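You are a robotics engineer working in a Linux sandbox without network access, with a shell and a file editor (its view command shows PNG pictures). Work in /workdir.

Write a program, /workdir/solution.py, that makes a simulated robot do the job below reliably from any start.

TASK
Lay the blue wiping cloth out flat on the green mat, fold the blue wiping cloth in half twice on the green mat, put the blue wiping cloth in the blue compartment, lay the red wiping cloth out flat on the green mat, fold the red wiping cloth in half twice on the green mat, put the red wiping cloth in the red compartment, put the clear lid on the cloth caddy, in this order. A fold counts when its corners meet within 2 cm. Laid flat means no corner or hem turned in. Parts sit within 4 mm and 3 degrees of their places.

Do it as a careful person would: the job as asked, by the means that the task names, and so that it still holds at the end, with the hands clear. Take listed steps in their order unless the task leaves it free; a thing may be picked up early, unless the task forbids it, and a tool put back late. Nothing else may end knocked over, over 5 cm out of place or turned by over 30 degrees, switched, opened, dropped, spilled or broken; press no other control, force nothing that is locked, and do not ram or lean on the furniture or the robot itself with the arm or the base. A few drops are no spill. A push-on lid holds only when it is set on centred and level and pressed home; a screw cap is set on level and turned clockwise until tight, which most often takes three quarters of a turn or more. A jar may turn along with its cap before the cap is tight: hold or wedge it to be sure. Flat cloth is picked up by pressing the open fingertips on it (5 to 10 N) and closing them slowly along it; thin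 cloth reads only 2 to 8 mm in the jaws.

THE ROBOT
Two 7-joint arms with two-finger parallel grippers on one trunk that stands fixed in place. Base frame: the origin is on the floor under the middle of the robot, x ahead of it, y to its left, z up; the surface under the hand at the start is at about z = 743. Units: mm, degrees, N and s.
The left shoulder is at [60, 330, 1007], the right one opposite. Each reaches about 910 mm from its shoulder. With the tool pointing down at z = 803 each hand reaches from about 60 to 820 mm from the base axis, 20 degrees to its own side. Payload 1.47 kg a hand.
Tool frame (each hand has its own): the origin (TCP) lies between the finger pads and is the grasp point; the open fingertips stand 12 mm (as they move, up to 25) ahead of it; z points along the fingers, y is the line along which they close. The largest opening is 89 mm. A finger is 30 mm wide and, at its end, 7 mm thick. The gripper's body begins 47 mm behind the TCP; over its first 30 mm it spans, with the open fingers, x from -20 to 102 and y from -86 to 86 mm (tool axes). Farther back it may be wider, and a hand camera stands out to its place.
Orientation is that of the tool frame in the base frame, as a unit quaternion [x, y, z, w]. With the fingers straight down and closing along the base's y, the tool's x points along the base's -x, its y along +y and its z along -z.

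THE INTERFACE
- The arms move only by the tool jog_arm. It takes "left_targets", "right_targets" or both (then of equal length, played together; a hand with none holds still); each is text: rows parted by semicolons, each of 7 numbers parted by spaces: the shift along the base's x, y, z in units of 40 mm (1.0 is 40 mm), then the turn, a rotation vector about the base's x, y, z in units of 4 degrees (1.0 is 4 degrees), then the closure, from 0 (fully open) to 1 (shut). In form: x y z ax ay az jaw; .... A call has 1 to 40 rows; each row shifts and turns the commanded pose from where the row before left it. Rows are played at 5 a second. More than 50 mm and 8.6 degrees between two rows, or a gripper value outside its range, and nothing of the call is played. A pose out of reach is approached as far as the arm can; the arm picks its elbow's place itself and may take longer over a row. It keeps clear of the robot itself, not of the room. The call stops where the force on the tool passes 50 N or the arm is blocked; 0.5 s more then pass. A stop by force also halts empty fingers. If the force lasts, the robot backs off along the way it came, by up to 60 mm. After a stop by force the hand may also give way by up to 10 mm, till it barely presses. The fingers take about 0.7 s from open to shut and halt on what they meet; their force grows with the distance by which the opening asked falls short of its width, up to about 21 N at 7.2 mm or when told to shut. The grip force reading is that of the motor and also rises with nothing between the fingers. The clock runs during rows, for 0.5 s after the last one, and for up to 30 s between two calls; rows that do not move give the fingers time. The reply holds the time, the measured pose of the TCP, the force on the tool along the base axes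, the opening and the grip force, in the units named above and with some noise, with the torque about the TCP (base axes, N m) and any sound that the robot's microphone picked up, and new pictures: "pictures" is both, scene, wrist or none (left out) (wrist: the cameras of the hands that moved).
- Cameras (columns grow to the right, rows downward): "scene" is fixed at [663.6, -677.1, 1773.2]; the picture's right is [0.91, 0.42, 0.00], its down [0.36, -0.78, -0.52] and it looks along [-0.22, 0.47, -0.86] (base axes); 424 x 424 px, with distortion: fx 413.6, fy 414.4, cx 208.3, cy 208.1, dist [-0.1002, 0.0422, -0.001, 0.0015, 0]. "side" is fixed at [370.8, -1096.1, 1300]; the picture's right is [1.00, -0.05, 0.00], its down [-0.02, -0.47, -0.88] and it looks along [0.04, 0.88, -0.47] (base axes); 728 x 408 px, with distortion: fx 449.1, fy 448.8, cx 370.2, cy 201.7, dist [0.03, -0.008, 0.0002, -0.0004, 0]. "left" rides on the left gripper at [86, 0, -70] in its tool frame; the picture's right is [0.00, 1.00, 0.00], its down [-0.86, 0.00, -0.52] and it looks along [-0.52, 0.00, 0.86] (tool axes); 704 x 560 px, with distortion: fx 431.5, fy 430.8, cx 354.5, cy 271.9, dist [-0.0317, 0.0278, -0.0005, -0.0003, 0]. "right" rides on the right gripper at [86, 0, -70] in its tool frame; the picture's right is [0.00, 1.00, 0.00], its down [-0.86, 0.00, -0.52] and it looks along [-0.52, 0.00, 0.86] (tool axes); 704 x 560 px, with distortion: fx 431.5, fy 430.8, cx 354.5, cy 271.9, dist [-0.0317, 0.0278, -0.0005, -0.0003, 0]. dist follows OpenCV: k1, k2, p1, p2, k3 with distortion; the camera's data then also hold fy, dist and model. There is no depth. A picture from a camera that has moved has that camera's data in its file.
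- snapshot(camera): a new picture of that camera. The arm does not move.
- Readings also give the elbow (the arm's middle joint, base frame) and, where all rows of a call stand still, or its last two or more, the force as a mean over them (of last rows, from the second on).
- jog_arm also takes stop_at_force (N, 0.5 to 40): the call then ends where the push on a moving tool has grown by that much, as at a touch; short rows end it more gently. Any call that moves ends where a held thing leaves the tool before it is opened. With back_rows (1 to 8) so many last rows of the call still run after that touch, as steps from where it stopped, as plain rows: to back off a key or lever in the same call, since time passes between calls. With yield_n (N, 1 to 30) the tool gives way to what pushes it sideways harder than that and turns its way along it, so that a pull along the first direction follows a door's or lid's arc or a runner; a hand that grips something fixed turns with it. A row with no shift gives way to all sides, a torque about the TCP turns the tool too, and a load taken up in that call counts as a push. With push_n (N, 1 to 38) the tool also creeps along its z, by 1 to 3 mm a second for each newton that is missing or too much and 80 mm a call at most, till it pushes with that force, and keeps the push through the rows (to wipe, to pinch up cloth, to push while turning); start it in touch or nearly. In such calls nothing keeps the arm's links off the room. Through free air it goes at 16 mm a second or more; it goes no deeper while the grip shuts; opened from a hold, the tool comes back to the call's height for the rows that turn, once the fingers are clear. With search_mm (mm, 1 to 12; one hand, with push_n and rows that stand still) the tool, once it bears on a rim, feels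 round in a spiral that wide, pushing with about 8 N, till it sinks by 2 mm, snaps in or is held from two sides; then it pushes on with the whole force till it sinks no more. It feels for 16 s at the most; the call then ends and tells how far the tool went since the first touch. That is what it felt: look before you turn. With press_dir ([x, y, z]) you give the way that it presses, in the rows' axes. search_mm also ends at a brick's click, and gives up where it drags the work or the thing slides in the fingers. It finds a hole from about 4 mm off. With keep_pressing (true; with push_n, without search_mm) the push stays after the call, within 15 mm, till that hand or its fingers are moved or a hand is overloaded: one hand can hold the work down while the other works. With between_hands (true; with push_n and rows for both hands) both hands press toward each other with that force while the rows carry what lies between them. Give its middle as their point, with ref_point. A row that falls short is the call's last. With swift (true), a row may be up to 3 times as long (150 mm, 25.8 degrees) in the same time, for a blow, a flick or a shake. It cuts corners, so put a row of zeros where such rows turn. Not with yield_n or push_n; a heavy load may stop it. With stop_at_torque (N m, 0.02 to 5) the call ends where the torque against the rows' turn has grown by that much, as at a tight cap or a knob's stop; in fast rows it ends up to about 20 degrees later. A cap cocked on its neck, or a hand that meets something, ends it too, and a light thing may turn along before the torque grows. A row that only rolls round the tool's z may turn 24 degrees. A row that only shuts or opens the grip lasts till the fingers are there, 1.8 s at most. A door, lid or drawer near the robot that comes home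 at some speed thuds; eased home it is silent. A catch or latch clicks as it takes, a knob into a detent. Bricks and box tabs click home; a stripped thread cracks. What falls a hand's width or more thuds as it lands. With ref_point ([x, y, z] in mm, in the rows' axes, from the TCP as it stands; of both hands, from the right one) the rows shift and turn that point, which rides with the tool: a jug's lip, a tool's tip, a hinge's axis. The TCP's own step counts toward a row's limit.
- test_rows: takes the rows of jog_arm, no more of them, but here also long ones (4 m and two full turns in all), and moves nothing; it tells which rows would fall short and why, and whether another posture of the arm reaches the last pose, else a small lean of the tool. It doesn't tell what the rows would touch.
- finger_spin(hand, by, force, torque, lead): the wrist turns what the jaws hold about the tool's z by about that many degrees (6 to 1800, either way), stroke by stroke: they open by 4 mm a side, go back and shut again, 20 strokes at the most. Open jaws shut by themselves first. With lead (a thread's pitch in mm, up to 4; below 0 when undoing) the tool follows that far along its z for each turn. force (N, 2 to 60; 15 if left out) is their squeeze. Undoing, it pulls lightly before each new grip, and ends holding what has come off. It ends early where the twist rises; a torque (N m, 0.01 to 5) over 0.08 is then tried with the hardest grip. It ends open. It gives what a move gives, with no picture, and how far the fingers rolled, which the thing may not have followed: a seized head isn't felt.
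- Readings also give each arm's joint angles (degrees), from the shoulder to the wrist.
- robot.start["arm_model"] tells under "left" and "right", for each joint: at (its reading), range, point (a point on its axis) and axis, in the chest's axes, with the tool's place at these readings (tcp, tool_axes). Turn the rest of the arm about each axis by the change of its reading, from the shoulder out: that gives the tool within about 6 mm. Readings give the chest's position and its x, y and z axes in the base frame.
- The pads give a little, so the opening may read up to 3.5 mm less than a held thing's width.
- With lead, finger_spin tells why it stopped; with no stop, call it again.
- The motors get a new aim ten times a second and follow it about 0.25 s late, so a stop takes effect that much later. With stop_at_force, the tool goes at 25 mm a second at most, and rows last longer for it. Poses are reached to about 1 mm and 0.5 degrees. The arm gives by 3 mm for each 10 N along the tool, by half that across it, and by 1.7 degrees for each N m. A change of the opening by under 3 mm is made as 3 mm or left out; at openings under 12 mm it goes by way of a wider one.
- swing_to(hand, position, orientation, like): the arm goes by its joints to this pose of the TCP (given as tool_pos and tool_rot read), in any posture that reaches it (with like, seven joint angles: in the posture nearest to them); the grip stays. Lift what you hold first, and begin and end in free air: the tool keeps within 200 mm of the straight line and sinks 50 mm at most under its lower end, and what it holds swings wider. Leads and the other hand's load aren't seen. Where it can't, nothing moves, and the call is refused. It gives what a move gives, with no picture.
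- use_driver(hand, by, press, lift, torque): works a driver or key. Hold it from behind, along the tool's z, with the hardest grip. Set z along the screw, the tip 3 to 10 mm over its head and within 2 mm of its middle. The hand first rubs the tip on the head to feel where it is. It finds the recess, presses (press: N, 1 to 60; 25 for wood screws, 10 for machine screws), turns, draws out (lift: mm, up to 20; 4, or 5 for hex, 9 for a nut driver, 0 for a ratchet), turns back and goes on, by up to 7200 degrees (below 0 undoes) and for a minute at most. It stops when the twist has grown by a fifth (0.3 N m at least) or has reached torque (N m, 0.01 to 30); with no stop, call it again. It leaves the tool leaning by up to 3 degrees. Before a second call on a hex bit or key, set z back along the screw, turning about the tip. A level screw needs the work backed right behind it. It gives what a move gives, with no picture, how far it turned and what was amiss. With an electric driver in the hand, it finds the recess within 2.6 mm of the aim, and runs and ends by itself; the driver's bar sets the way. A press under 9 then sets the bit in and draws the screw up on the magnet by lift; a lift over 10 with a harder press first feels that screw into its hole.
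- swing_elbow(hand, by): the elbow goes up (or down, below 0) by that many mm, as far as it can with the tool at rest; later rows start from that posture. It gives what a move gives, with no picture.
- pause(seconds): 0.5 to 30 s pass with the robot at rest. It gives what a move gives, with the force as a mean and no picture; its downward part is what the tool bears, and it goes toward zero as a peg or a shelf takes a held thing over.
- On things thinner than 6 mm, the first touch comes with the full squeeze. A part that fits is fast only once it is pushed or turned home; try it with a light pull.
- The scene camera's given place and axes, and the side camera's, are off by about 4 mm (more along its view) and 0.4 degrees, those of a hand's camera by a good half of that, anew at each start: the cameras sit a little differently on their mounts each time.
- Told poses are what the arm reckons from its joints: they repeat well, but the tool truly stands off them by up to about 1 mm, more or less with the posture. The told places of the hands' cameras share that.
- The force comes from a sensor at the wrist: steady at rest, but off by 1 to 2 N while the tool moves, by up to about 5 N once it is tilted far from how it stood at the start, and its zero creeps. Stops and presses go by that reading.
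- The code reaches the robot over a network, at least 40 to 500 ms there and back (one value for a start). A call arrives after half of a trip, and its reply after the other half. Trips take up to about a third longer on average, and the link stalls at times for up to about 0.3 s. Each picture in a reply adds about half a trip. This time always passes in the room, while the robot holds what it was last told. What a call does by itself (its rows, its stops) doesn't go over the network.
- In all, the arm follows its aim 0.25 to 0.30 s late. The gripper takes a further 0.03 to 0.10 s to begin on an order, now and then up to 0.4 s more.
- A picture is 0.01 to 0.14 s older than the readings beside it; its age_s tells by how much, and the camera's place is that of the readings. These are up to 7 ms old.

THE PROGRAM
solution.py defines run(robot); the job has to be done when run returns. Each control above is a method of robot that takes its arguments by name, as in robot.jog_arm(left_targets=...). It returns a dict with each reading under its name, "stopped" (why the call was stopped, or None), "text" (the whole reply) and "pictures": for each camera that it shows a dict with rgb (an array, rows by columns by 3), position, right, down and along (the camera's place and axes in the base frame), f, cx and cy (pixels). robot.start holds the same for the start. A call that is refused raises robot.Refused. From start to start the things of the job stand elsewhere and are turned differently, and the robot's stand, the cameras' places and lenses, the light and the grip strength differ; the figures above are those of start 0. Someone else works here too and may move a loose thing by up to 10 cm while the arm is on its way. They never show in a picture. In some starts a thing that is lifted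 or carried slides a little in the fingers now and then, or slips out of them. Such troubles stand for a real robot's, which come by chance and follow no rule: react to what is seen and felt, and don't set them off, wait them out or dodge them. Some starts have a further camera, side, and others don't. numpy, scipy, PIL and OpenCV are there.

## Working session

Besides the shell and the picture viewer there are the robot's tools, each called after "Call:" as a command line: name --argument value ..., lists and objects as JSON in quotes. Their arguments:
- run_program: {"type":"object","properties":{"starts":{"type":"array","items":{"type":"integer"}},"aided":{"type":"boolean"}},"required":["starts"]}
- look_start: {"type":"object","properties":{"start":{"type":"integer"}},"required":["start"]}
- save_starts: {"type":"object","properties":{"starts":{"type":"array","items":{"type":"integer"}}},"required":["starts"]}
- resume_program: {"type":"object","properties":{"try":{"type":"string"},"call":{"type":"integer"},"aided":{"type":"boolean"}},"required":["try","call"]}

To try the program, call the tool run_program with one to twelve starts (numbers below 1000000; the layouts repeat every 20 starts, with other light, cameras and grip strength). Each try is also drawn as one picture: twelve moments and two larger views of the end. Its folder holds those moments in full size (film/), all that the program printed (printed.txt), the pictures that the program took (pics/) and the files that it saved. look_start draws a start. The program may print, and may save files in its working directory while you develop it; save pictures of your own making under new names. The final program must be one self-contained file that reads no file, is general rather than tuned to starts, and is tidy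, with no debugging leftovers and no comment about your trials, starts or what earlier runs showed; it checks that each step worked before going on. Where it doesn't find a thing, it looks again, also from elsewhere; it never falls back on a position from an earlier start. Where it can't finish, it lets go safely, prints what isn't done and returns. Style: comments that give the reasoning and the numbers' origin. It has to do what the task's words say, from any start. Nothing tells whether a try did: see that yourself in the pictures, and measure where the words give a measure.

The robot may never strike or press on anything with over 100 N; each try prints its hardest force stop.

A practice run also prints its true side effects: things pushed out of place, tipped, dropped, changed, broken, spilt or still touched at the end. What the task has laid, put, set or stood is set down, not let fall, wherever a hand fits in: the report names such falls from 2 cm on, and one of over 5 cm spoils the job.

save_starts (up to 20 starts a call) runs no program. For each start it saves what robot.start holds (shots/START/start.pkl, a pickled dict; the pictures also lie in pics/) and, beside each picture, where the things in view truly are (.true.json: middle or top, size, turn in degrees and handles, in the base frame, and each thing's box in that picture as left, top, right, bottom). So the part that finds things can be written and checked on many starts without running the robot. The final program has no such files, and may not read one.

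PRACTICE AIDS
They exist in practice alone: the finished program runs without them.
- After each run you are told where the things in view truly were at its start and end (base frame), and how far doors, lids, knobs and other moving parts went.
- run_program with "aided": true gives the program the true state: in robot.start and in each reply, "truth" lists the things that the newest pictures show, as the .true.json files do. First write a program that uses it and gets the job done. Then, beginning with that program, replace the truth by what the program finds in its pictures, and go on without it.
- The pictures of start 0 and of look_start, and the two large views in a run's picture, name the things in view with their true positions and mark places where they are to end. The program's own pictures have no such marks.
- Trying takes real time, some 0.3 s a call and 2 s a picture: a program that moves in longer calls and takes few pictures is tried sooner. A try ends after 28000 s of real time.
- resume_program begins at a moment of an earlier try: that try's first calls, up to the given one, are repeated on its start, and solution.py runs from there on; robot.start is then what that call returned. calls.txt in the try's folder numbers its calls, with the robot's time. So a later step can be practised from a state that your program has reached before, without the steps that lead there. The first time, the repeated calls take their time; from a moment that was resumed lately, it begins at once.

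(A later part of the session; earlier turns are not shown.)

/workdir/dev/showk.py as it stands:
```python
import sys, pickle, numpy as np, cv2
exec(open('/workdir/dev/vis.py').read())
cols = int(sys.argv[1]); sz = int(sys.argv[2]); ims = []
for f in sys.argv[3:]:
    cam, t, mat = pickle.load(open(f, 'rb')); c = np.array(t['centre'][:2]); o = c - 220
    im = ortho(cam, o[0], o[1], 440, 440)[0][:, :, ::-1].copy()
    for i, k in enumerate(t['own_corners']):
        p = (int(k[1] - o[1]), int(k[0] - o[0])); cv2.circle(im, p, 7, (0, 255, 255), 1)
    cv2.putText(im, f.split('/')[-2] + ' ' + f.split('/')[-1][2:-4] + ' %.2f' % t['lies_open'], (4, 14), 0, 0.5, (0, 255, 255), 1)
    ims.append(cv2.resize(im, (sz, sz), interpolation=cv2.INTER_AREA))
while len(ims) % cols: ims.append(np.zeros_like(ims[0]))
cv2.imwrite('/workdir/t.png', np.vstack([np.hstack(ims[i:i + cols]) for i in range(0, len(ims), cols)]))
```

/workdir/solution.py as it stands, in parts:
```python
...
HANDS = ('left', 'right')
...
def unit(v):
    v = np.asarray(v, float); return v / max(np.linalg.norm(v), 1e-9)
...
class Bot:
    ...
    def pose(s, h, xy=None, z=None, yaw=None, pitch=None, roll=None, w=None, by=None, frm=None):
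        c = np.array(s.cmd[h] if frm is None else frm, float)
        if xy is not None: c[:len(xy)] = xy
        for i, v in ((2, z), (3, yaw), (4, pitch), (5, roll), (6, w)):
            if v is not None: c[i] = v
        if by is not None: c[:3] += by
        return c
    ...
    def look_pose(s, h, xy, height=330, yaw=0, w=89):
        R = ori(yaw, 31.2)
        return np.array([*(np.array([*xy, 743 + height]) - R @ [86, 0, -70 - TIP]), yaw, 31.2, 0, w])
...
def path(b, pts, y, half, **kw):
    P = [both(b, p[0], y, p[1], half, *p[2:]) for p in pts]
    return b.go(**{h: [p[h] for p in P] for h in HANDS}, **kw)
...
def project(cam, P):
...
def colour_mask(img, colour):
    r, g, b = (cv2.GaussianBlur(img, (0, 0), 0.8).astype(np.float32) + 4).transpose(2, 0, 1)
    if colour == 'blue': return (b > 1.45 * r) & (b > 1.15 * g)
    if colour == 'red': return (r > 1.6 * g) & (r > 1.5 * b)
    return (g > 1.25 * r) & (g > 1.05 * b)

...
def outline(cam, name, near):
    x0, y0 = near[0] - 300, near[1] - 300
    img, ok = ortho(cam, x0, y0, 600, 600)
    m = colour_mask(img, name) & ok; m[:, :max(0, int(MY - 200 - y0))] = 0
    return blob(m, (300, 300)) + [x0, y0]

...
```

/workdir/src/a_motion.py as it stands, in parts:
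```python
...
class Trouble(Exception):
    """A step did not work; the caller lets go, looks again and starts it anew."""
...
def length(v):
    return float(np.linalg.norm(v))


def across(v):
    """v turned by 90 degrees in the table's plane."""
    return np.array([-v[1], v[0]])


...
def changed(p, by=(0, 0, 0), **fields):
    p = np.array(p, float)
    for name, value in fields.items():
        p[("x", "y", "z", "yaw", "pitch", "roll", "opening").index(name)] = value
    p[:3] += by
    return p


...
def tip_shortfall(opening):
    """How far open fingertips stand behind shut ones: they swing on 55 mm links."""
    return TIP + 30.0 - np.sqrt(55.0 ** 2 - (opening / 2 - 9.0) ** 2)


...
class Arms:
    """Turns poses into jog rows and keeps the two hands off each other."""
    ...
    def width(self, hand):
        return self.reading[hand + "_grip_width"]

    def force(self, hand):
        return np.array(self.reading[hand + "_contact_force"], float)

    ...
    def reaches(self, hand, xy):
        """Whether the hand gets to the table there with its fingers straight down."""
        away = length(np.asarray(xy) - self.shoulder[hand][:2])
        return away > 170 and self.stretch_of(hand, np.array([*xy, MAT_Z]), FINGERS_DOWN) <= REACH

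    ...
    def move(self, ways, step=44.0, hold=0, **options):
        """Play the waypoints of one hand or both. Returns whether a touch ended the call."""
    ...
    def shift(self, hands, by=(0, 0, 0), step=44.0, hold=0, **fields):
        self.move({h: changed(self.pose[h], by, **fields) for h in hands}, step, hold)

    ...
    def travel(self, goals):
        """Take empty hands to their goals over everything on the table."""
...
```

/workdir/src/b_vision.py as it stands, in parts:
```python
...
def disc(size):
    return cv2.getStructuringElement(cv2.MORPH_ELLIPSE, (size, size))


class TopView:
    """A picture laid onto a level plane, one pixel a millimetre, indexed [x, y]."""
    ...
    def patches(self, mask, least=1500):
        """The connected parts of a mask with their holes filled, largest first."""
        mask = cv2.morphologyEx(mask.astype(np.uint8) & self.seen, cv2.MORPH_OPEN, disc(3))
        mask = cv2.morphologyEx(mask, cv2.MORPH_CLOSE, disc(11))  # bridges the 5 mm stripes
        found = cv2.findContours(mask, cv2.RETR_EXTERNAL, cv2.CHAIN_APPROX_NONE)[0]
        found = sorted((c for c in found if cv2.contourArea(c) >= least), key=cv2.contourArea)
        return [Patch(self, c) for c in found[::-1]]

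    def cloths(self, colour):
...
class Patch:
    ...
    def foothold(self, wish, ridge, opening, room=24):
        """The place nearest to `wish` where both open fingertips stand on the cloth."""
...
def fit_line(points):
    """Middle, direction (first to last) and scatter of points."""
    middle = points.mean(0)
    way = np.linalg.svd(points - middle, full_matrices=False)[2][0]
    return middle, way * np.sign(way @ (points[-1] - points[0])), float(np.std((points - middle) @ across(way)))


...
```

```bash
cd /workdir; cat dev/base.py; cat dev/e8.py; cat dev/vis.py | head -60; cat shots/0/pics/000_scene.true.json | head -c 3000
```

```text
import time
import numpy as np
import cv2
from scipy.spatial.transform import Rotation as Rot

DOWN = np.array([[-1., 0, 0], [0, 1, 0], [0, 0, -1]])
HANDS = ('left', 'right')
def ori(yaw=0., pitch=0., roll=0.):
    return Rot.from_euler('z', yaw, degrees=True).as_matrix() @ DOWN @ Rot.from_euler('YX', [pitch, roll], degrees=True).as_matrix()
def unit(v):
    v = np.asarray(v, float); return v / max(np.linalg.norm(v), 1e-9)
def tip_len(w):
    return 12 + np.sqrt(55 ** 2 - (35.5 - (89 - w) / 2) ** 2) - 42
def yaw_of(h, xdir):
    y = np.degrees(np.arctan2(-xdir[1], -xdir[0])); mid = 130 if h == 'left' else -130
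    return mid + (y - mid + 180) % 360 - 180
TIP = 24.5

class Bot:
    """pose = [x, y, z of the shut fingertips, yaw, pitch, roll, opening]"""
    def __init__(s, robot, yaws=None):
        s.r = robot; s.last = dict(robot.start); s.cmd = {}; s.t0 = time.time(); s.truth = robot.start.get('truth'); s.quiet = False
        for h in HANDS:
            w = s.last[h + '_grip_width']
            s.cmd[h] = np.array([0, 0, 0, 0, 0, 0, 89 if w > 85 else (0 if w < 13 else w)], float)
            j = s.last[h + '_joint angles']
            s.cmd[h][3] = (j[6] + 135) * (1 if h == 'left' else -1)
            s.sync(h)
    def sync(s, h):
        R = Rot.from_quat(s.last[h + '_tool_rot']).as_matrix()
        a, p, r = Rot.from_matrix(DOWN.T @ R).as_euler('ZYX', degrees=True)
        c = s.cmd[h]; F = np.array(s.last[h + '_contact_force'])
        c[:3] = np.array(s.last[h + '_tool_pos']) + R[:, 2] * TIP - 0.15 * (F + R[:, 2] * (F @ R[:, 2]))
        c[3] = c[3] + (-a - c[3] + 180) % 360 - 180; c[4] = p; c[5] = r
    def tip(s, h):
        return np.array(s.last[h + '_tool_pos']) + Rot.from_quat(s.last[h + '_tool_rot']).as_matrix()[:, 2] * TIP
    def take(s, r):
        s.last.update(r)
        if r.get('truth'): s.truth = r['truth']
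        return r
    def pose(s, h, xy=None, z=None, yaw=None, pitch=None, roll=None, w=None, by=None, frm=None):
        c = np.array(s.cmd[h] if frm is None else frm, float)
        if xy is not None: c[:len(xy)] = xy
        for i, v in ((2, z), (3, yaw), (4, pitch), (5, roll), (6, w)):
            if v is not None: c[i] = v
        if by is not None: c[:3] += by
        return c
    def text(s, h, poses):
        out = []; c = s.cmd[h]; R = ori(*c[3:6]); p = c[:3] - R[:, 2] * TIP
        for c in poses:
            Q = ori(*c[3:6]); q = c[:3] - Q[:, 2] * TIP
            out.append(' '.join('%.4f' % v for v in (*((q - p) / 40), *(Rot.from_matrix(Q @ R.T).as_rotvec(degrees=True) / 4), np.clip(1 - c[6] / 89, 0, 1)))); p, R = q, Q
        return ';'.join(out)
    def go(s, speed=44., n=1, hold=0, left=None, right=None, **kw):
        ways = {h: np.atleast_2d(np.array(w, float)) for h, w in (('left', left), ('right', right)) if w is not None}
        rows = {h: [] for h in ways}; at = {h: s.cmd[h] for h in ways}
        for i in range(max(len(w) for w in ways.values())):
            to = {h: w[min(i, len(w) - 1)] for h, w in ways.items()}
            k = max(max(np.linalg.norm((to[h] - at[h])[:3]) / speed, np.linalg.norm((to[h] - at[h])[3:6]) / 8) for h in ways)
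            k = max(n, int(np.ceil(k - 1e-6)))
            for h in ways: rows[h] += [at[h] + (to[h] - at[h]) * u / k for u in range(1, k + 1)]
            at = to
        for h in ways: rows[h] += [at[h]] * hold
        N = len(next(iter(rows.values())))
        for i in range(0, N, 40):
            r = s.take(s.r.jog_arm(**{h + '_targets': s.text(h, rows[h][i:i + 40]) for h in ways}, **kw))
            for h in ways:
                s.cmd[h] = rows[h][i:i + 40][-1].copy()
                if r['stopped'] or 'push_n' in kw or np.linalg.norm(s.tip(h) - s.cmd[h][:3]) > 5: s.sync(h)
            if r['stopped']: break
        if not s.quiet:
            print('%4.0f %5.1f' % (time.time() - s.t0, r['time_s']), *['%s %s y%.0f F%s w%.1f' % (h[0], np.round(s.tip(h), 1), s.cmd[h][3], r[h + '_contact_force'], r[h + '_grip_width']) for h in ways], (r['stopped'] or '')[:60], r.get('left hand would fall short', ''))
        return r
    def one(s, h, speed=44., n=1, hold=0, opts={}, **kw):
        return s.go(speed, n, hold, **{h: s.pose(h, **kw)}, **opts)
    def snap(s, cam):
        return s.take(s.r.snapshot(camera=cam))['pictures'][cam]
    def thing(s, name):
        return next((t for t in s.truth if t['name'] == name), None)
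    def corners(s, name='blue'):
        return np.array(s.thing(name + ' wiping cloth')['own_corners'])
    def report(s, name='blue'):
        t = s.thing(name + ' wiping cloth'); print('TRUE', np.array(t['own_corners'], int).tolist(), t['lies_open'], 'top', t['top_z'])
    def look_pose(s, h, xy, height=330, yaw=0, w=89):
        R = ori(yaw, 31.2)
        return np.array([*(np.array([*xy, 743 + height]) - R @ [86, 0, -70 - TIP]), yaw, 31.2, 0, w])
    def pinch(s, tg, w=32, press=8, z0=743, steps=4):
        """tg: hand -> (xy, yaw)"""
        q = s.quiet; s.quiet = True
        s.go(**{h: [s.pose(h, xy, z0 + 50, y, 0, 0, w), s.pose(h, xy, z0 + 6, y, 0, 0, w)] for h, (xy, y) in tg.items()})
        for h in tg:
            s.one(h, speed=2.5, z=z0 - 6, opts=dict(stop_at_force=3))
        s.go(**{h: s.pose(h, by=[0, 0, -0.38 * (press - s.last[h + '_contact_force'][2])]) for h in tg})
        f = [s.last[h + '_contact_force'][2] for h in tg]; t = s.last['time_s']
        ws = list(np.linspace(w, 13, steps)[1:]) + [0]
        s.go(**{h: [s.pose(h, w=v, yaw=s.cmd[h][3] + 0.6 * ((i + 1) % 2)) for i, v in enumerate(ws + [0, 0])] for h in tg})
        w1 = [s.last[h + '_grip_width'] for h in tg]; f1 = [s.last[h + '_contact_force'][2] for h in tg]; t = s.last['time_s'] - t; z = [s.tip(h)[2].round(1) for h in tg]
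        s.go(speed=10, **{h: s.pose(h, by=[0, 0, 20]) for h in tg})
        w2 = [s.last[h + '_grip_width'] for h in tg]
        print('pinch', list(tg), 'F', f, f1, 'z', np.array(z), 'w', w1, w2, 't %.1f' % t)
        s.quiet = q
        return min(w2) > 1

def hold_pair(b, a, c, into, inset_e=18, inset_f=23, **kw):
    """a: left corner, c: right corner"""
    e = unit(c[:2] - a[:2]); f = np.array([-e[1], e[0]]); f *= np.sign(f @ into)
    return b.pinch({'left': (a[:2] + inset_e * e + inset_f * f, yaw_of('left', e)), 'right': (c[:2] - inset_e * e + inset_f * f, yaw_of('right', -e))}, **kw)
def both(b, x, y, z, half, roll=0, w=None):
    return dict(left=b.pose('left', (x, y + half), z, 90, 0, roll, w), right=b.pose('right', (x, y - half), z, -90, 0, -roll, w))
def path(b, pts, y, half, **kw):
    P = [both(b, p[0], y, p[1], half, *p[2:]) for p in pts]
    return b.go(**{h: [p[h] for p in P] for h in HANDS}, **kw)
def let_go(b, hs=HANDS, w=35):
    b.go(**{h: [b.pose(h, w=w, by=[0, 0, 1]), b.pose(h, w=w, by=[0, 0, 2]), b.pose(h, w=w, by=[0, 0, 10]), b.pose(h, w=w, by=[0, 0, 90])] for h in hs})
def view(b, xy=(450, 45)):
    b.go(left=b.pose('left', (400, 330), 950), right=b.look_pose('right', xy, 380, -90))
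    b.snap('right'); b.report()

def edge_corners(b, s, name='blue'):
    K = b.corners(name); i = np.argsort(-s * K[:, 0])[:2]; a, c = K[i][np.argsort(-K[i, 1])]
    return a, c
def sides(b, name='blue'):
    K = b.corners(name); t = b.thing(name + ' wiping cloth')
    print('   sides', np.linalg.norm(K - np.roll(K, 1, 0), axis=1).round(), 'z', K[:, 2], 'open', t['lies_open'], 'top', t['top_z'])
def view(b, xy=(450, 45)):
    b.go(left=b.pose('left', (400, 330), 950), right=b.look_pose('right', xy, 380, -90))
    b.snap('right')
def drag(b, tg, press=3, z0=743):
    """tg: hand -> (xy, shift, yaw)"""
    b.go(**{h: [b.pose(h, xy, z0 + 30, y, 0, 0, 0), b.pose(h, xy, z0 + 6, y, 0, 0, 0)] for h, (xy, d, y) in tg.items()})
    b.go(n=2, hold=1, **{h: b.pose(h, z=z0 + 1.6 - 0.3 * press) for h in tg})
    print('drag F', [b.last[h + '_contact_force'][2] for h in tg])
    b.go(speed=8, **{h: [b.pose(h, by=[*d, 0]), b.pose(h, by=[*d, 8])] for h, (xy, d, y) in tg.items()})
    b.go(**{h: b.pose(h, by=[0, 0, 80]) for h in tg})
import pickle
def keep(b, h, tag, name):
    cam = b.snap(h); pickle.dump((cam, b.thing(name + ' wiping cloth'), b.thing('green mat')), open('k_%s.pkl' % tag, 'wb')); return cam
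def outline(cam, name, near):
    x0, y0 = near[0] - 300, near[1] - 300
    img, ok = ortho(cam, x0, y0, 600, 600)
    m = colour_mask(img, name) & ok; m[:, :max(0, int(MY - 200 - y0))] = 0
    return blob(m, (300, 300)) + [x0, y0]

def run(robot):
    global MY
    b = Bot(robot); b.quiet = True
    mx, MY = b.thing('green mat')['top'][:2]; my = MY
    for name in ('blue', 'red'):
        c = np.array(b.thing(name + ' wiping cloth')['centre'][:2])
        if name == 'red': b.one('left', z=1000)
        b.go(left=b.look_pose('left', c + [20, 0], 330, 0), right=b.pose('right', (400, my - 280), 1000, -90))
        C = outline(keep(b, 'left', name + '0', name), name, c)
        t = C[np.argmax(np.linalg.norm(C - c, axis=1) - 0.5 * np.maximum(0, C[:, 0] - 600))]; d = unit(c - t)
        y = yaw_of('left', d)
        if y > 220: y -= 180
        b.one('left', xy=t + 32 * d, z=850, yaw=y, pitch=0, w=45)
        b.one('left', z=770, speed=20); b.one('left', z=735, speed=5, opts=dict(stop_at_force=3))
        if not b.pinch({'left': (t + 32 * d, y)}, w=45, z0=740): continue
        b.one('left', z=950)
        b.go(left=b.pose('left', (mx - 40, my - 150), 1130, 90), hold=3); print(name, 'hang', b.corners(name).astype(int).tolist())
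        b.go(left=b.pose('left', (mx - 40, my + 230), 770), speed=30)
        b.go(right=b.look_pose('right', (mx - 40, my - 10), 400, -90))
        keep(b, 'right', name + '1', name)
        K = b.corners(name); i = np.argmin(K[:, 1]); tip = K[i, :2]; d = unit(b.tip('left')[:2] - tip)
        L = np.linalg.norm(b.tip('left')[:2] - tip); print('length', L, 'corner', i)
        b.one('right', xy=tip, z=850, yaw=-90, pitch=0)
        if not b.pinch({'right': (tip + 38 * d, yaw_of('right', d))}, w=36): continue
        half = (L - 38) / 2 - 25
        path(b, [(mx, 900), (mx + 170, 1020)], my + 20, half)
        b.go(speed=2.5, left=b.pose('left', by=[0, 60, 0]), right=b.pose('right', by=[0, -60, 0]), stop_at_force=2.5)
        half = (b.tip('left')[1] - b.tip('right')[1]) / 2 - 4; print('taut', 2 * half + 8, b.corners(name).astype(int).tolist())
        path(b, [(mx + 170, 990), (mx + 50, 920), (mx - 90, 780), (mx - 110, 772), (mx - 100, 748)], my + 20, half, speed=28)
        let_go(b, w=40)
        b.go(left=b.pose('left', (350, my + 350), 950), right=b.look_pose('right', (mx - 20, my - 20), 430, -90))
        keep(b, 'right', name + '2', name)
        break

def project(cam, P):
    d = np.asarray(P, float) - cam['position']
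    z = d @ cam['along']; zz = np.maximum(z, 1.)
    x, y = d @ cam['right'] / zz, d @ cam['down'] / zz
    k1, k2, p1, p2, k3 = cam.get('dist', np.zeros(5)); r = x * x + y * y
    g = 1 + r * (k1 + r * (k2 + r * k3))
    u = cam['cx'] + cam['f'] * (x * g + 2 * p1 * x * y + p2 * (r + 2 * x * x))
    v = cam['cy'] + cam.get('fy', cam['f']) * (y * g + p1 * (r + 2 * y * y) + 2 * p2 * x * y)
    bad = (z < 1) | (r > 1.5)
    return np.stack([np.where(bad, -9., u), np.where(bad, -9., v)], -1)

def ortho(cam, x0, y0, nx, ny, z=744., res=1.):
    X, Y = np.meshgrid(x0 + res * np.arange(nx), y0 + res * np.arange(ny), indexing='ij')
    uv = project(cam, np.stack([X, Y, np.full_like(X, z)], -1)).astype(np.float32)
    img = cv2.remap(cam['rgb'], uv[..., 0], uv[..., 1], cv2.INTER_LINEAR)
    h, w = cam['rgb'].shape[:2]
    ok = (uv[..., 0] >= 0) & (uv[..., 0] <= w - 1) & (uv[..., 1] >= 0) & (uv[..., 1] <= h - 1)
    return img, ok

def colour_mask(img, colour):
    r, g, b = (cv2.GaussianBlur(img, (0, 0), 0.8).astype(np.float32) + 4).transpose(2, 0, 1)
    if colour == 'blue': return (b > 1.45 * r) & (b > 1.15 * g)
    if colour == 'red': return (r > 1.6 * g) & (r > 1.5 * b)
    return (g > 1.25 * r) & (g > 1.05 * b)

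def blob(m, near, close=9):
    k = cv2.getStructuringElement(cv2.MORPH_ELLIPSE, (close, close))
    m = cv2.morphologyEx(cv2.morphologyEx(m.astype(np.uint8), cv2.MORPH_OPEN, np.ones((2, 2))), cv2.MORPH_CLOSE, k)
    cs = [c for c in cv2.findContours(m, cv2.RETR_EXTERNAL, cv2.CHAIN_APPROX_NONE)[0] if cv2.contourArea(c) > 1500]
    c = max(cs, key=lambda c: cv2.pointPolygonTest(c, (float(near[1]), float(near[0])), True))
    return c[:, 0, ::-1].astype(float)
{"time_s": 0.0, "things": [{"name": "blue wiping cloth", "centre": [359.0, 297.0, 758.0], "corners": [[330.0, 194.0, 744.0], [455.0, 228.0, 745.0], [356.0, 387.0, 746.0], [318.0, 390.0, 741.0]], "top_z": 799.0, "own_corners": [[318.0, 390.0, 741.0], [330.0, 300.0, 741.0], [330.0, 194.0, 744.0], [427.0, 345.0, 742.0]], "lies_open": 0.29, "box": [232, 84, 276, 135]}, {"name": "green mat", "top": [439.0, 45.0, 743.0], "size": [350.0, 380.0], "yaw": -90.0}, {"name": "blue compartment", "top": [343.0, -260.0, 744.0], "size": [176.0, 176.0], "yaw": -90.0}, {"name": "red wiping cloth", "centre": [624.0, 358.0, 760.0], "corners": [[641.0, 262.0, 743.0], [708.0, 406.0, 759.0], [680.0, 435.0, 741.0], [543.0, 354.0, 753.0]], "top_z": 797.0, "own_corners": [[542.0, 401.0, 756.0], [606.0, 356.0, 743.0], [594.0, 309.0, 741.0], [680.0, 435.0, 741.0]], "lies_open": 0.25, "box": [309, 99, 362, 144]}, {"name": "red compartment", "top": [524.0, -260.0, 744.0], "size": [176.0, 176.0], "yaw": -90.0}, {"name": "clear lid", "centre": [522.0, -513.0, 758.0], "size": [184.0, 366.0, 37.0], "yaw": -87.0, "tilt": 0, "foot_top_z": [740.0, 777.0], "box": [104, 292, 273, 423]}, {"name": "cloth caddy", "centre": [434.0, -260.0, 765.0], "size": [184.0, 366.0, 50.0], "yaw": -90.0, "tilt": 0, "foot_top_z": [740.0, 790.0], "box": [124, 195, 277, 311]}]}
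```

View /workdir/start0/pics/000_scene.png

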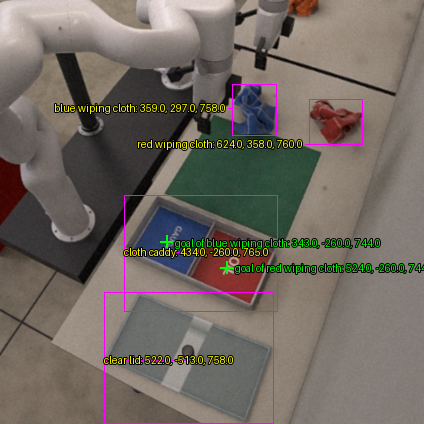

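```bash
cd /workdir; cat dev/e7.py; cat dev/e6.py; cat dev/e5.py
```

```text
def run(robot):
    b = Bot(robot); b.quiet = True
    s = -1; H = 743 + 228
    half = np.linalg.norm((b.cmd['left'] - b.cmd['right'])[:2]) / 2
    def run_(pts, **kw): path(b, [(440 + s * u, z) for u, z in pts], 45, half, **kw)
    run_([(-220, H + 12)], hold=3, speed=20)
    run_([(-90, H - 22), (-20, H - 70), (50, H - 140), (100, 780), (115, 773)], speed=24)
    run_([(103, 752), (103, 745)], speed=8)
    let_go(b, w=40); sides(b)
    a, c = edge_corners(b, s)
    drag(b, {'left': (a[:2] + [-9 * s, -18], [20 * s, 4], 90), 'right': (c[:2] + [-9 * s, 18], [20 * s, -4], -90)})
    view(b); sides(b)
    K = b.corners(); b.report()
    l = K[np.argsort(K[:, 1])[2:]].mean(0); r = K[np.argsort(K[:, 1])[:2]].mean(0); e = unit((r - l)[:2])
    b.go(**both(b, l[0], 45, 880, 130))
    if not b.pinch({'left': (l[:2] + 22 * e, yaw_of('left', e)), 'right': (r[:2] - 22 * e, yaw_of('right', -e))}, w=45): return
    half = np.linalg.norm((b.cmd['left'] - b.cmd['right'])[:2]) / 2 - 1
    path(b, [(l[0], 860), (320, 880)], 45, half, hold=3, speed=20); b.report()
    path(b, [(400, 850), (460, 810), (505, 760), (510, 748)], 45, half, speed=16)
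    let_go(b, w=35); view(b); b.report()
    K = b.corners(); c = np.array(b.thing('blue wiping cloth')['centre'])
    b.one('right', xy=c[:2], z=850, yaw=0, pitch=0)
    if not b.pinch({'right': (c[:2], 0)}, w=60, z0=745, press=9): return
    b.go(right=[b.pose('right', z=860), b.pose('right', (c[0], 150), 880)], speed=20, hold=3, pictures='wrist'); b.snap('side'); b.report()
    b.go(right=[b.pose('right', (c[0], y), z) for y, z in [(70, 845), (10, 805), (-30, 760), (-35, 752)]], speed=16)
    let_go(b, ['right'], w=40); view(b); b.report()

def run(robot):
    b = Bot(robot); b.quiet = True
    s = -1; ie=20; i_f=26
    a, c = edge_corners(b, s)
    e = unit(c[:2] - a[:2]); f = np.array([-e[1], e[0]]); f *= np.sign(-s * f[0])
    b.go(**both(b, a[0], 45, 880, 130))
    b.pinch({'left': (a[:2] + ie * e + i_f * f, yaw_of('left', e)), 'right': (c[:2] - ie * e + i_f * f, yaw_of('right', -e))}, w=36)
    half = np.linalg.norm((b.cmd['left'] - b.cmd['right'])[:2]) / 2 - 1
    def run_(pts, **kw):
        path(b, [(440 + s * u, z) for u, z in pts], 45, half, **kw); b.snap('side'); print(pts[-1], b.corners()[:2].astype(int).tolist())
    run_([(-20, 900), (-150, 1010)], hold=2)
    run_([(-150, 1010)], hold=10)
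    run_([(-150, 1100)], hold=2)
    for k in range(2):
        b.r.jog_arm(left_targets='0 0 2 0 0 0 1;0 0 -2.5 0 0 0 1;0 0 0 0 0 0 1;0 0 0.5 0 0 0 1', right_targets='0 0 2 0 0 0 1;0 0 -2.5 0 0 0 1;0 0 0 0 0 0 1;0 0 0.5 0 0 0 1', swift=True)
    run_([(-150, 1010)], hold=3)
    run_([(-130, 980)], hold=0)
    run_([(-80, 950)], hold=0)

def relay(b, s, ie=20, i_f=26, w=36, back=12):
    a, c = edge_corners(b, s)
    e = unit(c[:2] - a[:2]); f = np.array([-e[1], e[0]]); f *= np.sign(-s * f[0])
    b.go(**both(b, a[0], 45, 880, 130))
    if not b.pinch({'left': (a[:2] + ie * e + i_f * f, yaw_of('left', e)), 'right': (c[:2] - ie * e + i_f * f, yaw_of('right', -e))}, w=w):
        let_go(b); return
    half = np.linalg.norm((b.cmd['left'] - b.cmd['right'])[:2]) / 2 - 1
    def run_(pts, **kw): path(b, [(440 + s * u, z) for u, z in pts], 45, half, **kw)
    run_([(-20, 900), (-210, 1010)], hold=2)
    run_([(-190, 990), (-110, 950), (10, 845), (85, 790), (115, 775)], speed=28)
    run_([(115 - back, 752), (115 - back, 745)], speed=8, pictures='wrist')
    let_go(b, w=40); sides(b)
    a, c = edge_corners(b, s)
    drag(b, {'left': (a[:2] + [-9 * s, -18], [20 * s, 4], 90), 'right': (c[:2] + [-9 * s, 18], [20 * s, -4], -90)})
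    view(b); sides(b)

def run(robot):
    b = Bot(robot); b.quiet = True
    relay(b, -1)
    K = b.corners(); b.report()
    l = K[np.argsort(K[:, 1])[2:]].mean(0); r = K[np.argsort(K[:, 1])[:2]].mean(0); e = unit((r - l)[:2])
    b.go(**both(b, l[0], 45, 880, 130))
    if not b.pinch({'left': (l[:2] + 22 * e, yaw_of('left', e)), 'right': (r[:2] - 22 * e, yaw_of('right', -e))}, w=45): return
    half = np.linalg.norm((b.cmd['left'] - b.cmd['right'])[:2]) / 2 - 1
    path(b, [(l[0], 860), (350, 890)], 45, half, hold=2, speed=25, pictures='wrist')
    path(b, [(370, 865), (420, 835), (480, 780), (510, 755), (515, 748)], 45, half, speed=16, pictures='wrist')
    let_go(b, w=35); view(b); b.report()
```

```bash
cd /workdir; ls runs/010*/k_*; python3 dev/showk.py 4 300 runs/010*/k_*1.pkl runs/010*/k_*2.pkl
```

```text
runs/010_start1/k_blue0.pkl
runs/010_start1/k_blue1.pkl
runs/010_start1/k_red0.pkl
runs/010_start1/k_red1.pkl
runs/010_start1/k_red2.pkl
runs/010_start2/k_blue0.pkl
runs/010_start2/k_blue1.pkl
runs/010_start2/k_blue2.pkl
runs/010_start3/k_blue0.pkl
runs/010_start3/k_blue1.pkl
runs/010_start3/k_blue2.pkl
runs/010_start5/k_blue0.pkl
runs/010_start5/k_blue1.pkl
runs/010_start5/k_blue2.pkl
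```

View /workdir/t.png

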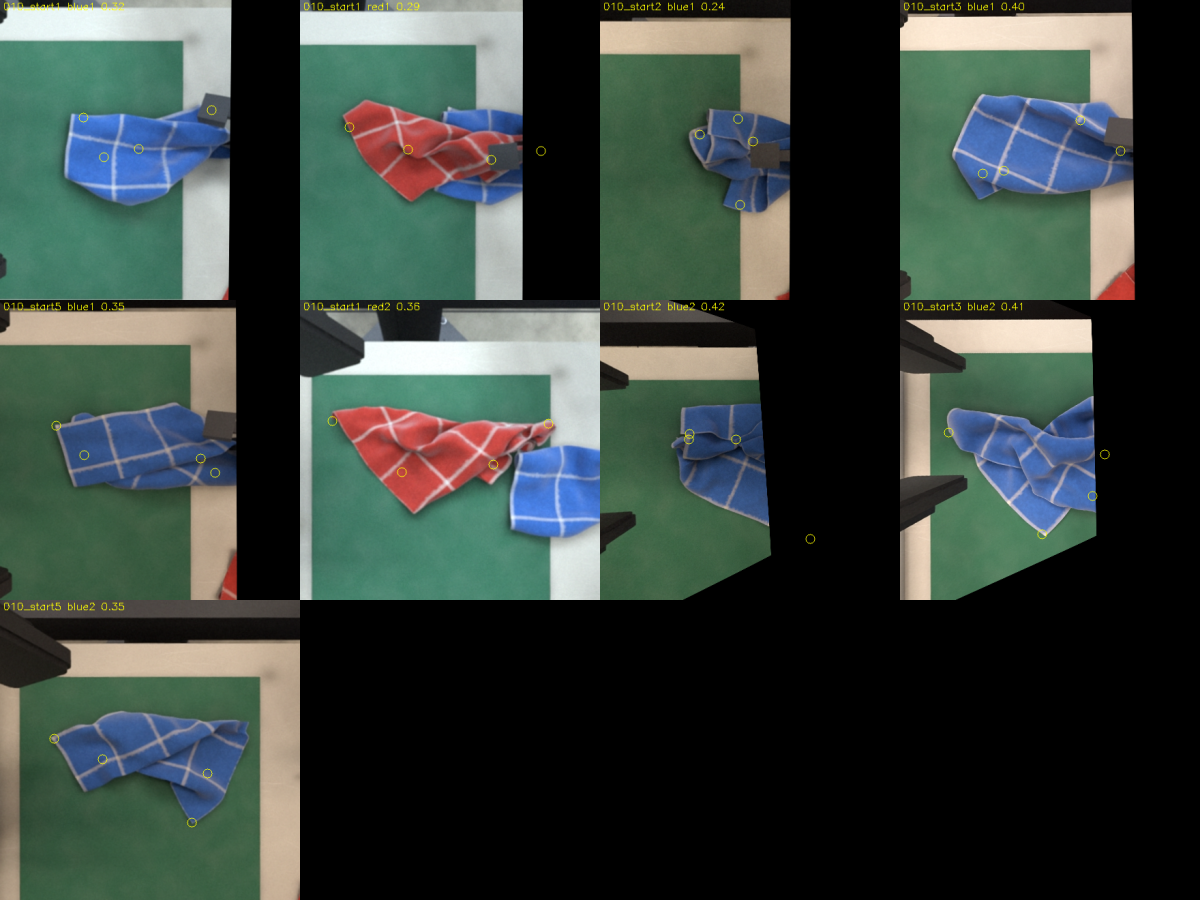

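```bash
cd /workdir; cat > src/c_cloth.py <<'EOF'


# ---------------------------------------------------------------- handling cloth

PRESS = 7.0         # the middle of the 5 to 10 N that the task names for a pinch
HELD = 0.9          # shut jaws read 0, a pinch of cloth 1.5 or more
DROP = SIDE - 44    # a cloth hangs this far from pinches 26 mm inside its edge: they gather 18
OTHER = {"left": "right", "right": "left"}
OUTWARD = {"left": 1.0, "right": -1.0}


def yaw_along(hand, way):
    """The yaw that puts the camera on the side `way`, or the nearest that the wrist allows."""
    low, high = YAW_RANGE[hand]
    middle = (low + high) / 2
    yaw = np.degrees(np.arctan2(-way[1], -way[0]))
    return float(np.clip(middle + (yaw - middle + 180) % 360 - 180, low, high))


class Handling:
    """What the hands can do with a cloth: pinch, hang, stretch, lay down, let go, smooth."""

    def __init__(self, arms):
        self.arms = arms

    def touch(self, holds, opening, press):
        """Set the fingertips down (hand -> place, yaw) and bring each hand's push to `press`."""
        arms = self.arms
        arms.travel({h: pose(xy, MAT_Z + 16, yaw, opening) for h, (xy, yaw) in holds.items()})
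        zero = {h: arms.force(h)[2] for h in holds}
        arms.move({h: changed(arms.pose[h], z=TABLE_Z - 8) for h in holds}, 4.0, stop_at_force=2.5)
        for _ in range(4):
            missing = {h: press - (arms.force(h)[2] - zero[h]) for h in holds}
            if max(map(abs, missing.values())) < 0.25 * press:
                break
            arms.move({h: changed(arms.pose[h], (0, 0, -1.1 * GIVE * missing[h])) for h in holds}, hold=1)

    def pinch(self, holds, opening=36.0):
        """Press the open fingertips on the cloth, close them along it, and lift a little."""
        arms = self.arms
        self.touch(holds, opening, PRESS)
        ways = {}
        for h in holds:
            # Openings under 12 mm go by way of a wider one, so the steps end at 13. The
            # slight turns keep the rows at their pace, and z follows the fingers' swing.
            p, widths = arms.pose[h], [*np.linspace(opening, 13, 4)[1:], 0, 0, 0]
            ways[h] = [changed(p, (0, 0, tip_shortfall(opening) - tip_shortfall(w)), opening=w,
                               yaw=p[3] + 0.6 * (k % 2)) for k, w in enumerate(widths, 1)]
        arms.move(ways)
        arms.shift(holds, (0, 0, 20), step=10.0)
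        self.check_holds(holds)

    def check_holds(self, hands):
        for h in hands:
            if self.arms.width(h) < HELD:
                raise Trouble("the %s hand holds no cloth" % h)

    def let_go(self, hands, opening=40.0):
        """Open where the hands are; rise slowly until the fingers are off the cloth."""
        self.arms.move({h: [changed(self.arms.pose[h], (0, 0, up), opening=opening)
                            for up in (1, 2, 10, 90)] for h in hands})

    def carry_pair(self, middle, z, yaws, slack=0.0):
        """Lift a cloth by both hands to hang along y, never farther apart than they are now."""
        arms = self.arms
        left, right = arms.pose["left"], arms.pose["right"]
        here, span = (left + right)[:2] / 2, (left - right)[:2]
        turn, half = np.arctan2(span[0], span[1]), (length(span) - slack) / 2
        ways = {h: [] for h in HANDS}
        for part in (0.25, 0.5, 0.75, 1.0):
            angle, rise = turn * (1 - part), min(1.0, 0.2 + part)
            for h in HANDS:
                p = arms.pose[h]
                xy = here + part * (middle - here) + OUTWARD[h] * half * np.array([np.sin(angle), np.cos(angle)])
                ways[h].append(pose(xy, p[2] + rise * (z - p[2]), p[3] + part * (yaws[h] - p[3])))
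        arms.move(ways, 40.0, hold=2)
        self.check_holds(HANDS)

    def stretch(self):
        """Part the hands until the cloth is taut; returns how far apart they are then."""
        arms = self.arms
        arms.move({h: changed(arms.pose[h], (0, 70 * OUTWARD[h], 0)) for h in HANDS}, 4.0, stop_at_force=2.5)
        self.check_holds(HANDS)
        # The stop comes 0.25 s late, which is about 5 mm for each hand.
        arms.move({h: changed(arms.pose[h], (0, -5 * OUTWARD[h], 0)) for h in HANDS})
        return length((arms.pose["left"] - arms.pose["right"])[:2])

    def lay(self, hands, way, ramp, land=2.0):
        """Draw a hanging cloth down along `way` by a ramp of (travel, height) points."""
        arms, way = self.arms, np.asarray(way, float)
        start = {h: arms.pose[h].copy() for h in hands}

        def ways(points):
            return {h: [changed(start[h], (*(u * way), 0), z=MAT_Z + z) for u, z in points] for h in hands}

        arms.move(ways(ramp), 24.0)
        # Going back while landing leaves slack, so that the held part is not pulled under.
        arms.move(ways([(ramp[-1][0] - 12, land + 7), (ramp[-1][0] - 12, land)]), 8.0)
        self.check_holds(hands)

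    def smooth(self, strokes):
        """Stroke the cloth outward with shut fingertips (hand -> place, yaw, stroke)."""
        arms = self.arms
        self.touch({h: (xy, yaw) for h, (xy, yaw, _) in strokes.items()}, 0.0, 3.5)
        arms.move({h: [changed(arms.pose[h], (*stroke, up)) for up in (0, 8)]
                   for h, (_, _, stroke) in strokes.items()}, 8.0)


def ramp(drop, run):
    """Travel and height of a hand that lays down a cloth that hangs by `drop`.

    The hem must be dragged well behind before it gets much slack, or it tucks under:
    so the way is shallow for `run` mm, and only then steepens to 45 degrees.
    """
    return [(run, drop - 22), (run + 70, drop - 70), (run + drop - 35, 35), (run + drop - 20, 30)]
EOF
cat > src/d_job.py <<'EOF'


# ---------------------------------------------------------------- the job

class Job:
    def __init__(self, robot):
        self.robot = robot
        self.arms = Arms(robot)
        self.hands = Handling(self.arms)
        self.mat = None
        self.places = {}

    # ---- looking

    def aside(self, hand):
        """Where a hand waits outside the other's view of the mat."""
        return pose((self.mat[0] - 60, self.mat[1] + 340 * OUTWARD[hand]), 900, self.arms.pose[hand][3], 40.0)

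    def look(self, hand, xy, height=400.0, alone=False):
        """A top view round xy. The other hand steps aside unless this one moves `alone`."""
        goals = {hand: look_pose(xy, height, 90.0 * OUTWARD[hand])}
        if not alone:
            goals[OTHER[hand]] = self.aside(OTHER[hand])
        self.arms.travel(goals)
        return TopView(self.arms.picture(hand), xy)

    def find_mat(self):
        guess = np.array([480.0, 0.0])
        views = [TopView(shot, guess, (400, 500)) for shot in self.robot.start["pictures"].values()]
        seen = [p for v in views for p in v.patches(colour_mask(v.rgb, "green"), 15000)]
        self.mat = max(seen, key=lambda p: p.area).centre if seen else guess
        for _ in range(3):
            view = self.look("right", self.mat, 430.0)
            mat = view.patches(colour_mask(view.rgb, "green"), 15000)[0]
            self.mat = mat.box()[0]
            if mat.whole:
                break
        # The cloth is worked on a little toward the robot, where both hands reach all of it.
        self.middle = self.mat + [-22.0, np.clip(-0.2 * self.mat[1], -15, 15)]

    def cloth_in(self, view, colour):
        found = [p for p in view.cloths(colour) if p.area > 6000 and p.centre[1] > self.mat[1] - 200
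                 and p.centre[0] > self.mat[0] - 260]
        return min(found, key=lambda p: length(p.centre - self.mat), default=None)

    def find_cloth(self, colour):
        place = self.places.get(colour, self.mat + [0, 300])
        for _ in range(3):
            hand = "left" if place[1] > self.mat[1] + 120 else "right"
            cloth = self.cloth_in(self.look(hand, place), colour)
            if cloth is None:
                raise Trouble("the %s cloth is not in view" % colour)
            centred, place = length(cloth.centre - place) < 130, cloth.centre
            self.places[colour] = place
            if cloth.whole and centred:
                break
        return cloth

    def held_cloth(self, colour, hand, xy):
        cloth = self.cloth_in(self.look(hand, xy, 380.0, alone=True), colour)
        if cloth is None:
            raise Trouble("the %s cloth is not where it was laid" % colour)
        return cloth

    # ---- laying flat

    def hang(self, colour):
        """Lift the left hand's cloth clear of the table and see how far it hangs down."""
        arms = self.arms
        spot, top = self.mat + [-90, 40], MAT_Z + 420
        side_look = pose(spot - [0, 260], MAT_Z + 160, -90.0, 89.0, 85.0)
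        held = arms.pose["left"]
        arms.move({"left": [changed(held, z=MAT_Z + 260), pose(spot, top, held[3])],
                   "right": [changed(side_look, pitch=45.0), side_look]}, hold=2)
        self.hands.check_holds(["left"])
        return hanging_length(arms.picture("right"), arms.tip("left"), colour)

    def pinch_tip(self, hand, cloth, place, inward):
        """Pinch a point of the outline 38 mm in, where a square corner has room for both fingers."""
        spot = cloth.foothold(place + 38 * inward, inward, 36.0)
        self.hands.pinch({hand: (spot, yaw_along(hand, -inward))})

    def unfurl(self, colour, cloth):
        """From a heap to two neighbouring corners in the hands, and the cloth laid down by them."""
        arms, hands = self.arms, self.hands
        corners = [c for c in cloth.corners() if arms.reaches("left", c.place + 38 * c.inward)]
        first = min(corners, key=lambda c: c.doubt)
        self.pinch_tip("left", cloth, first.place, first.inward)
        self.places[colour] = self.middle
        drop = self.hang(colour)
        print("drop %.0f" % drop)
        keeper = "left" if drop > 305 else "right"
        other = OTHER[keeper]
        yaws = {h: 90.0 * OUTWARD[h] + (180.0 * OUTWARD[h] if h == keeper else 0) for h in HANDS}
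        lane = self.mat + [-120, -160]
        arms.move({"left": pose(lane, MAT_Z + drop + 22, yaws["left"]),
                   "right": pose(lane - [0, 290], MAT_Z + 200, -90.0, 89.0, LOOK_PITCH)}, hold=3)
        hands.lay(["left"], (0, 1), ramp(drop, 170), land=8.0)
        held = arms.pose["left"][:2]
        cloth = self.held_cloth(colour, "right", held - [0, 235])
        tip = int(np.argmax(np.linalg.norm(cloth.outline - held, axis=1)))
        if keeper == "right":
            ahead, behind = (fit_line(cloth.stretch(tip + 6 * s, tip + 48 * s))[1] for s in (1, -1))
            self.pinch_tip("right", cloth, cloth.outline[tip], unit(ahead + behind))
        else:
            options = []
            for s in (1, -1):
                middle, way, rough = fit_line(cloth.stretch(tip + 8 * s, tip + 125 * s))
                spot = cloth.stretch(tip + 100 * s, tip + 101 * s)[0] + 26 * s * across(way)
                options.append((rough + 20 * (not arms.reaches("right", spot)), spot, way))
            _, spot, way = min(options, key=lambda o: o[0])
            hands.pinch({"right": (cloth.foothold(spot, way, 36.0), yaw_along("right", way))})
        for turn, way in enumerate((1, -1, 1, -1)):
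            hands.carry_pair(self.middle + [-220 * way, 0], MAT_Z + DROP + 14, yaws, slack=10.0)
            span = hands.stretch()
            print("span %.0f" % span)
            if turn > 0 and 195 < span < 250:
                hands.lay(HANDS, (way, 0), ramp(DROP, 130))
                break
            hands.lay(HANDS, (way, 0), ramp(DROP - 35, 180))
            hands.let_go([other])
            held = arms.pose[keeper][:2]
            cloth = self.held_cloth(colour, other, self.middle + [-50 * way, 30 * OUTWARD[other]])
            corners = [c for c in cloth.corners() if length(c.place - held) > 170
                       and (held[0] - c.place[0]) * way > 70]
            if not corners:
                break
            corner = min(corners, key=lambda c: c.doubt + abs(length(c.place - held) - 245) / 12)
            edge, side = sorted((corner.ahead, corner.behind), key=lambda e: -e @ (held - corner.place))
            inward = across(edge) * np.sign(across(edge) @ side)
            spot = cloth.foothold(corner.place + 20 * edge + 26 * inward, edge, 36.0)
            hands.pinch({other: (spot, yaw_along(other, edge))})
        hands.let_go(HANDS)


def hanging_length(shot, top, colour):
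    """How far a cloth hangs below the point `top`, in a picture from the side."""
    sideways = unit(np.cross([0, 0, 1], top - shot["position"]))
    down, aside = np.mgrid[0:440, -150:151].astype(float)
    pixels = project(shot, top + aside[..., None] * sideways - down[..., None] * np.array([0, 0, 1.0]))
    rgb = cv2.remap(shot["rgb"], pixels.astype(np.float32), None, cv2.INTER_LINEAR)
    mask = cv2.morphologyEx(colour_mask(rgb, colour).astype(np.uint8), cv2.MORPH_OPEN, disc(3))
    count, labels, stats, _ = cv2.connectedComponentsWithStats(cv2.morphologyEx(mask, cv2.MORPH_CLOSE, disc(11)))
    if count < 2:
        return SIDE
    part = stats[1 + np.argmax(stats[1:, cv2.CC_STAT_AREA])]
    return float(part[cv2.CC_STAT_TOP] + part[cv2.CC_STAT_HEIGHT])
EOF
cat > dev/log.py <<'EOF'


# ---- dev logging (not part of the final program)
import pickle, time, traceback
LOG = dict(n=0, t0=time.time(), colour='blue')
def _thing(arms, name):
    return next((t for t in (arms.reading.get('truth') or []) if t['name'] == name), None)
def _cloth(arms):
    return _thing(arms, LOG['colour'] + ' wiping cloth')
def say(arms, *a):
    t = _cloth(arms)
    print('%3.0fs' % arms.reading['time_s'], *a, *([] if t is None or 'own_corners' not in t else [np.array(t['own_corners'], int).tolist(), t.get('lies_open')]))
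_picture = Arms.picture
def picture(self, camera):
    shot = _picture(self, camera); LOG['n'] += 1
    pickle.dump((shot, _cloth(self), {h: self.tip(h) for h in HANDS}, LOG['colour'], self.reading.get('truth')), open('k_%02d.pkl' % LOG['n'], 'wb'))
    say(self, 'pic', LOG['n'], camera)
    return shot
Arms.picture = picture
_pinch = Handling.pinch
def pinch(self, holds, *a, **k):
    LOG['pinch'] = holds
    pickle.dump(holds, open('p_%02d.pkl' % LOG['n'], 'wb'))
    try: _pinch(self, holds, *a, **k)
    finally: print('     pinch', *['%s %s y%.0f w%.1f' % (h[0], np.round(v[0]).astype(int).tolist(), v[1], self.arms.width(h)) for h, v in holds.items()], 'F', LOG.get('F'))
Handling.pinch = pinch
_touch = Handling.touch
def touch(self, holds, *a, **k):
    _touch(self, holds, *a, **k); LOG['F'] = [(float(self.arms.force(h)[2]), round(float(self.arms.tip(h)[2]), 1)) for h in holds]
Handling.touch = touch
EOF
cat > dev/t1.py <<'EOF'

def run(robot):
    job = Job(robot)
    try:
        job.find_mat(); print('mat', job.mat.round())
        job.unfurl('blue', job.find_cloth('blue'))
        job.find_cloth('blue')
    except Exception:
        traceback.print_exc()
EOF
cat > dev/mk.sh <<'EOF'
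#!/bin/bash
cd /workdir; cat src/*.py "$@" > solution.py; python3 -m py_compile solution.py
EOF
cat > dev/show.py <<'EOF'
import sys, pickle, glob, os
exec(''.join(open(f).read() for f in sorted(glob.glob('/workdir/src/*.py'))))
ims = []; sz = int(sys.argv[2]); R = int(os.environ.get('R', 230))
for f in sys.argv[3:]:
    shot, t, tips, col, _ = pickle.load(open(f, 'rb'))
    if shot['along'][2] > -0.8:
        im = cv2.resize(shot['rgb'][:, 72:632, ::-1], (sz, sz), interpolation=cv2.INTER_AREA)
    else:
        c = shot['position'][:2] + shot['along'][:2] * (743 - shot['position'][2]) / shot['along'][2]
        v = TopView(shot, c); Ps = v.cloths(col)
        P = min(Ps, key=lambda p: length(p.centre - c)) if Ps else None
        if P is not None: c = (P.outline.min(0) + P.outline.max(0)) / 2
        v = TopView(shot, c, (R, R)); Ps = v.cloths(col)
        im = v.rgb[:, :, ::-1].copy(); im[v.seen == 0] //= 3
        px = lambda p: (int(round(p[1] - v.origin[1])), int(round(p[0] - v.origin[0])))
        if t and 'own_corners' in t:
            for k in t['own_corners']: cv2.circle(im, px(k), 7, (0, 255, 255), 1)
        if Ps and not os.environ.get('PLAIN'):
            P = min(Ps, key=lambda p: length(p.centre - c))
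            for k in P.corners(): cv2.putText(im, '%.1f' % k.doubt, px(k.place - 22 * k.inward + [4, -12]), 0, 0.6, (0, 0, 0), 2)
        g = f.replace('k_', 'p_')
        if os.path.exists(g):
            for h, (xy, yaw) in pickle.load(open(g, 'rb')).items():
                r = np.array([np.cos(np.radians(yaw)), np.sin(np.radians(yaw))])
                for s in (1, -1): cv2.line(im, px(xy + s * 21 * across(r) - 15 * r), px(xy + s * 21 * across(r) + 15 * r), (255, 0, 255), 3)
        im = cv2.resize(im, (sz, sz), interpolation=cv2.INTER_AREA)
    cv2.putText(im, f.split('/')[-2].replace('_start', ' s') + ' ' + f[-6:-4] + (' %.2f' % t['lies_open'] if t and 'lies_open' in t else ''), (4, 14), 0, 0.45, (0, 255, 255), 1)
    ims.append(im)
cols = int(sys.argv[1])
while len(ims) % cols: ims.append(np.zeros_like(ims[0]))
cv2.imwrite('/workdir/t.png', np.vstack([np.hstack(ims[i:i + cols]) for i in range(0, len(ims), cols)]))
EOF
dev/mk.sh dev/log.py dev/t1.py && echo ok
```

```text
ok
```

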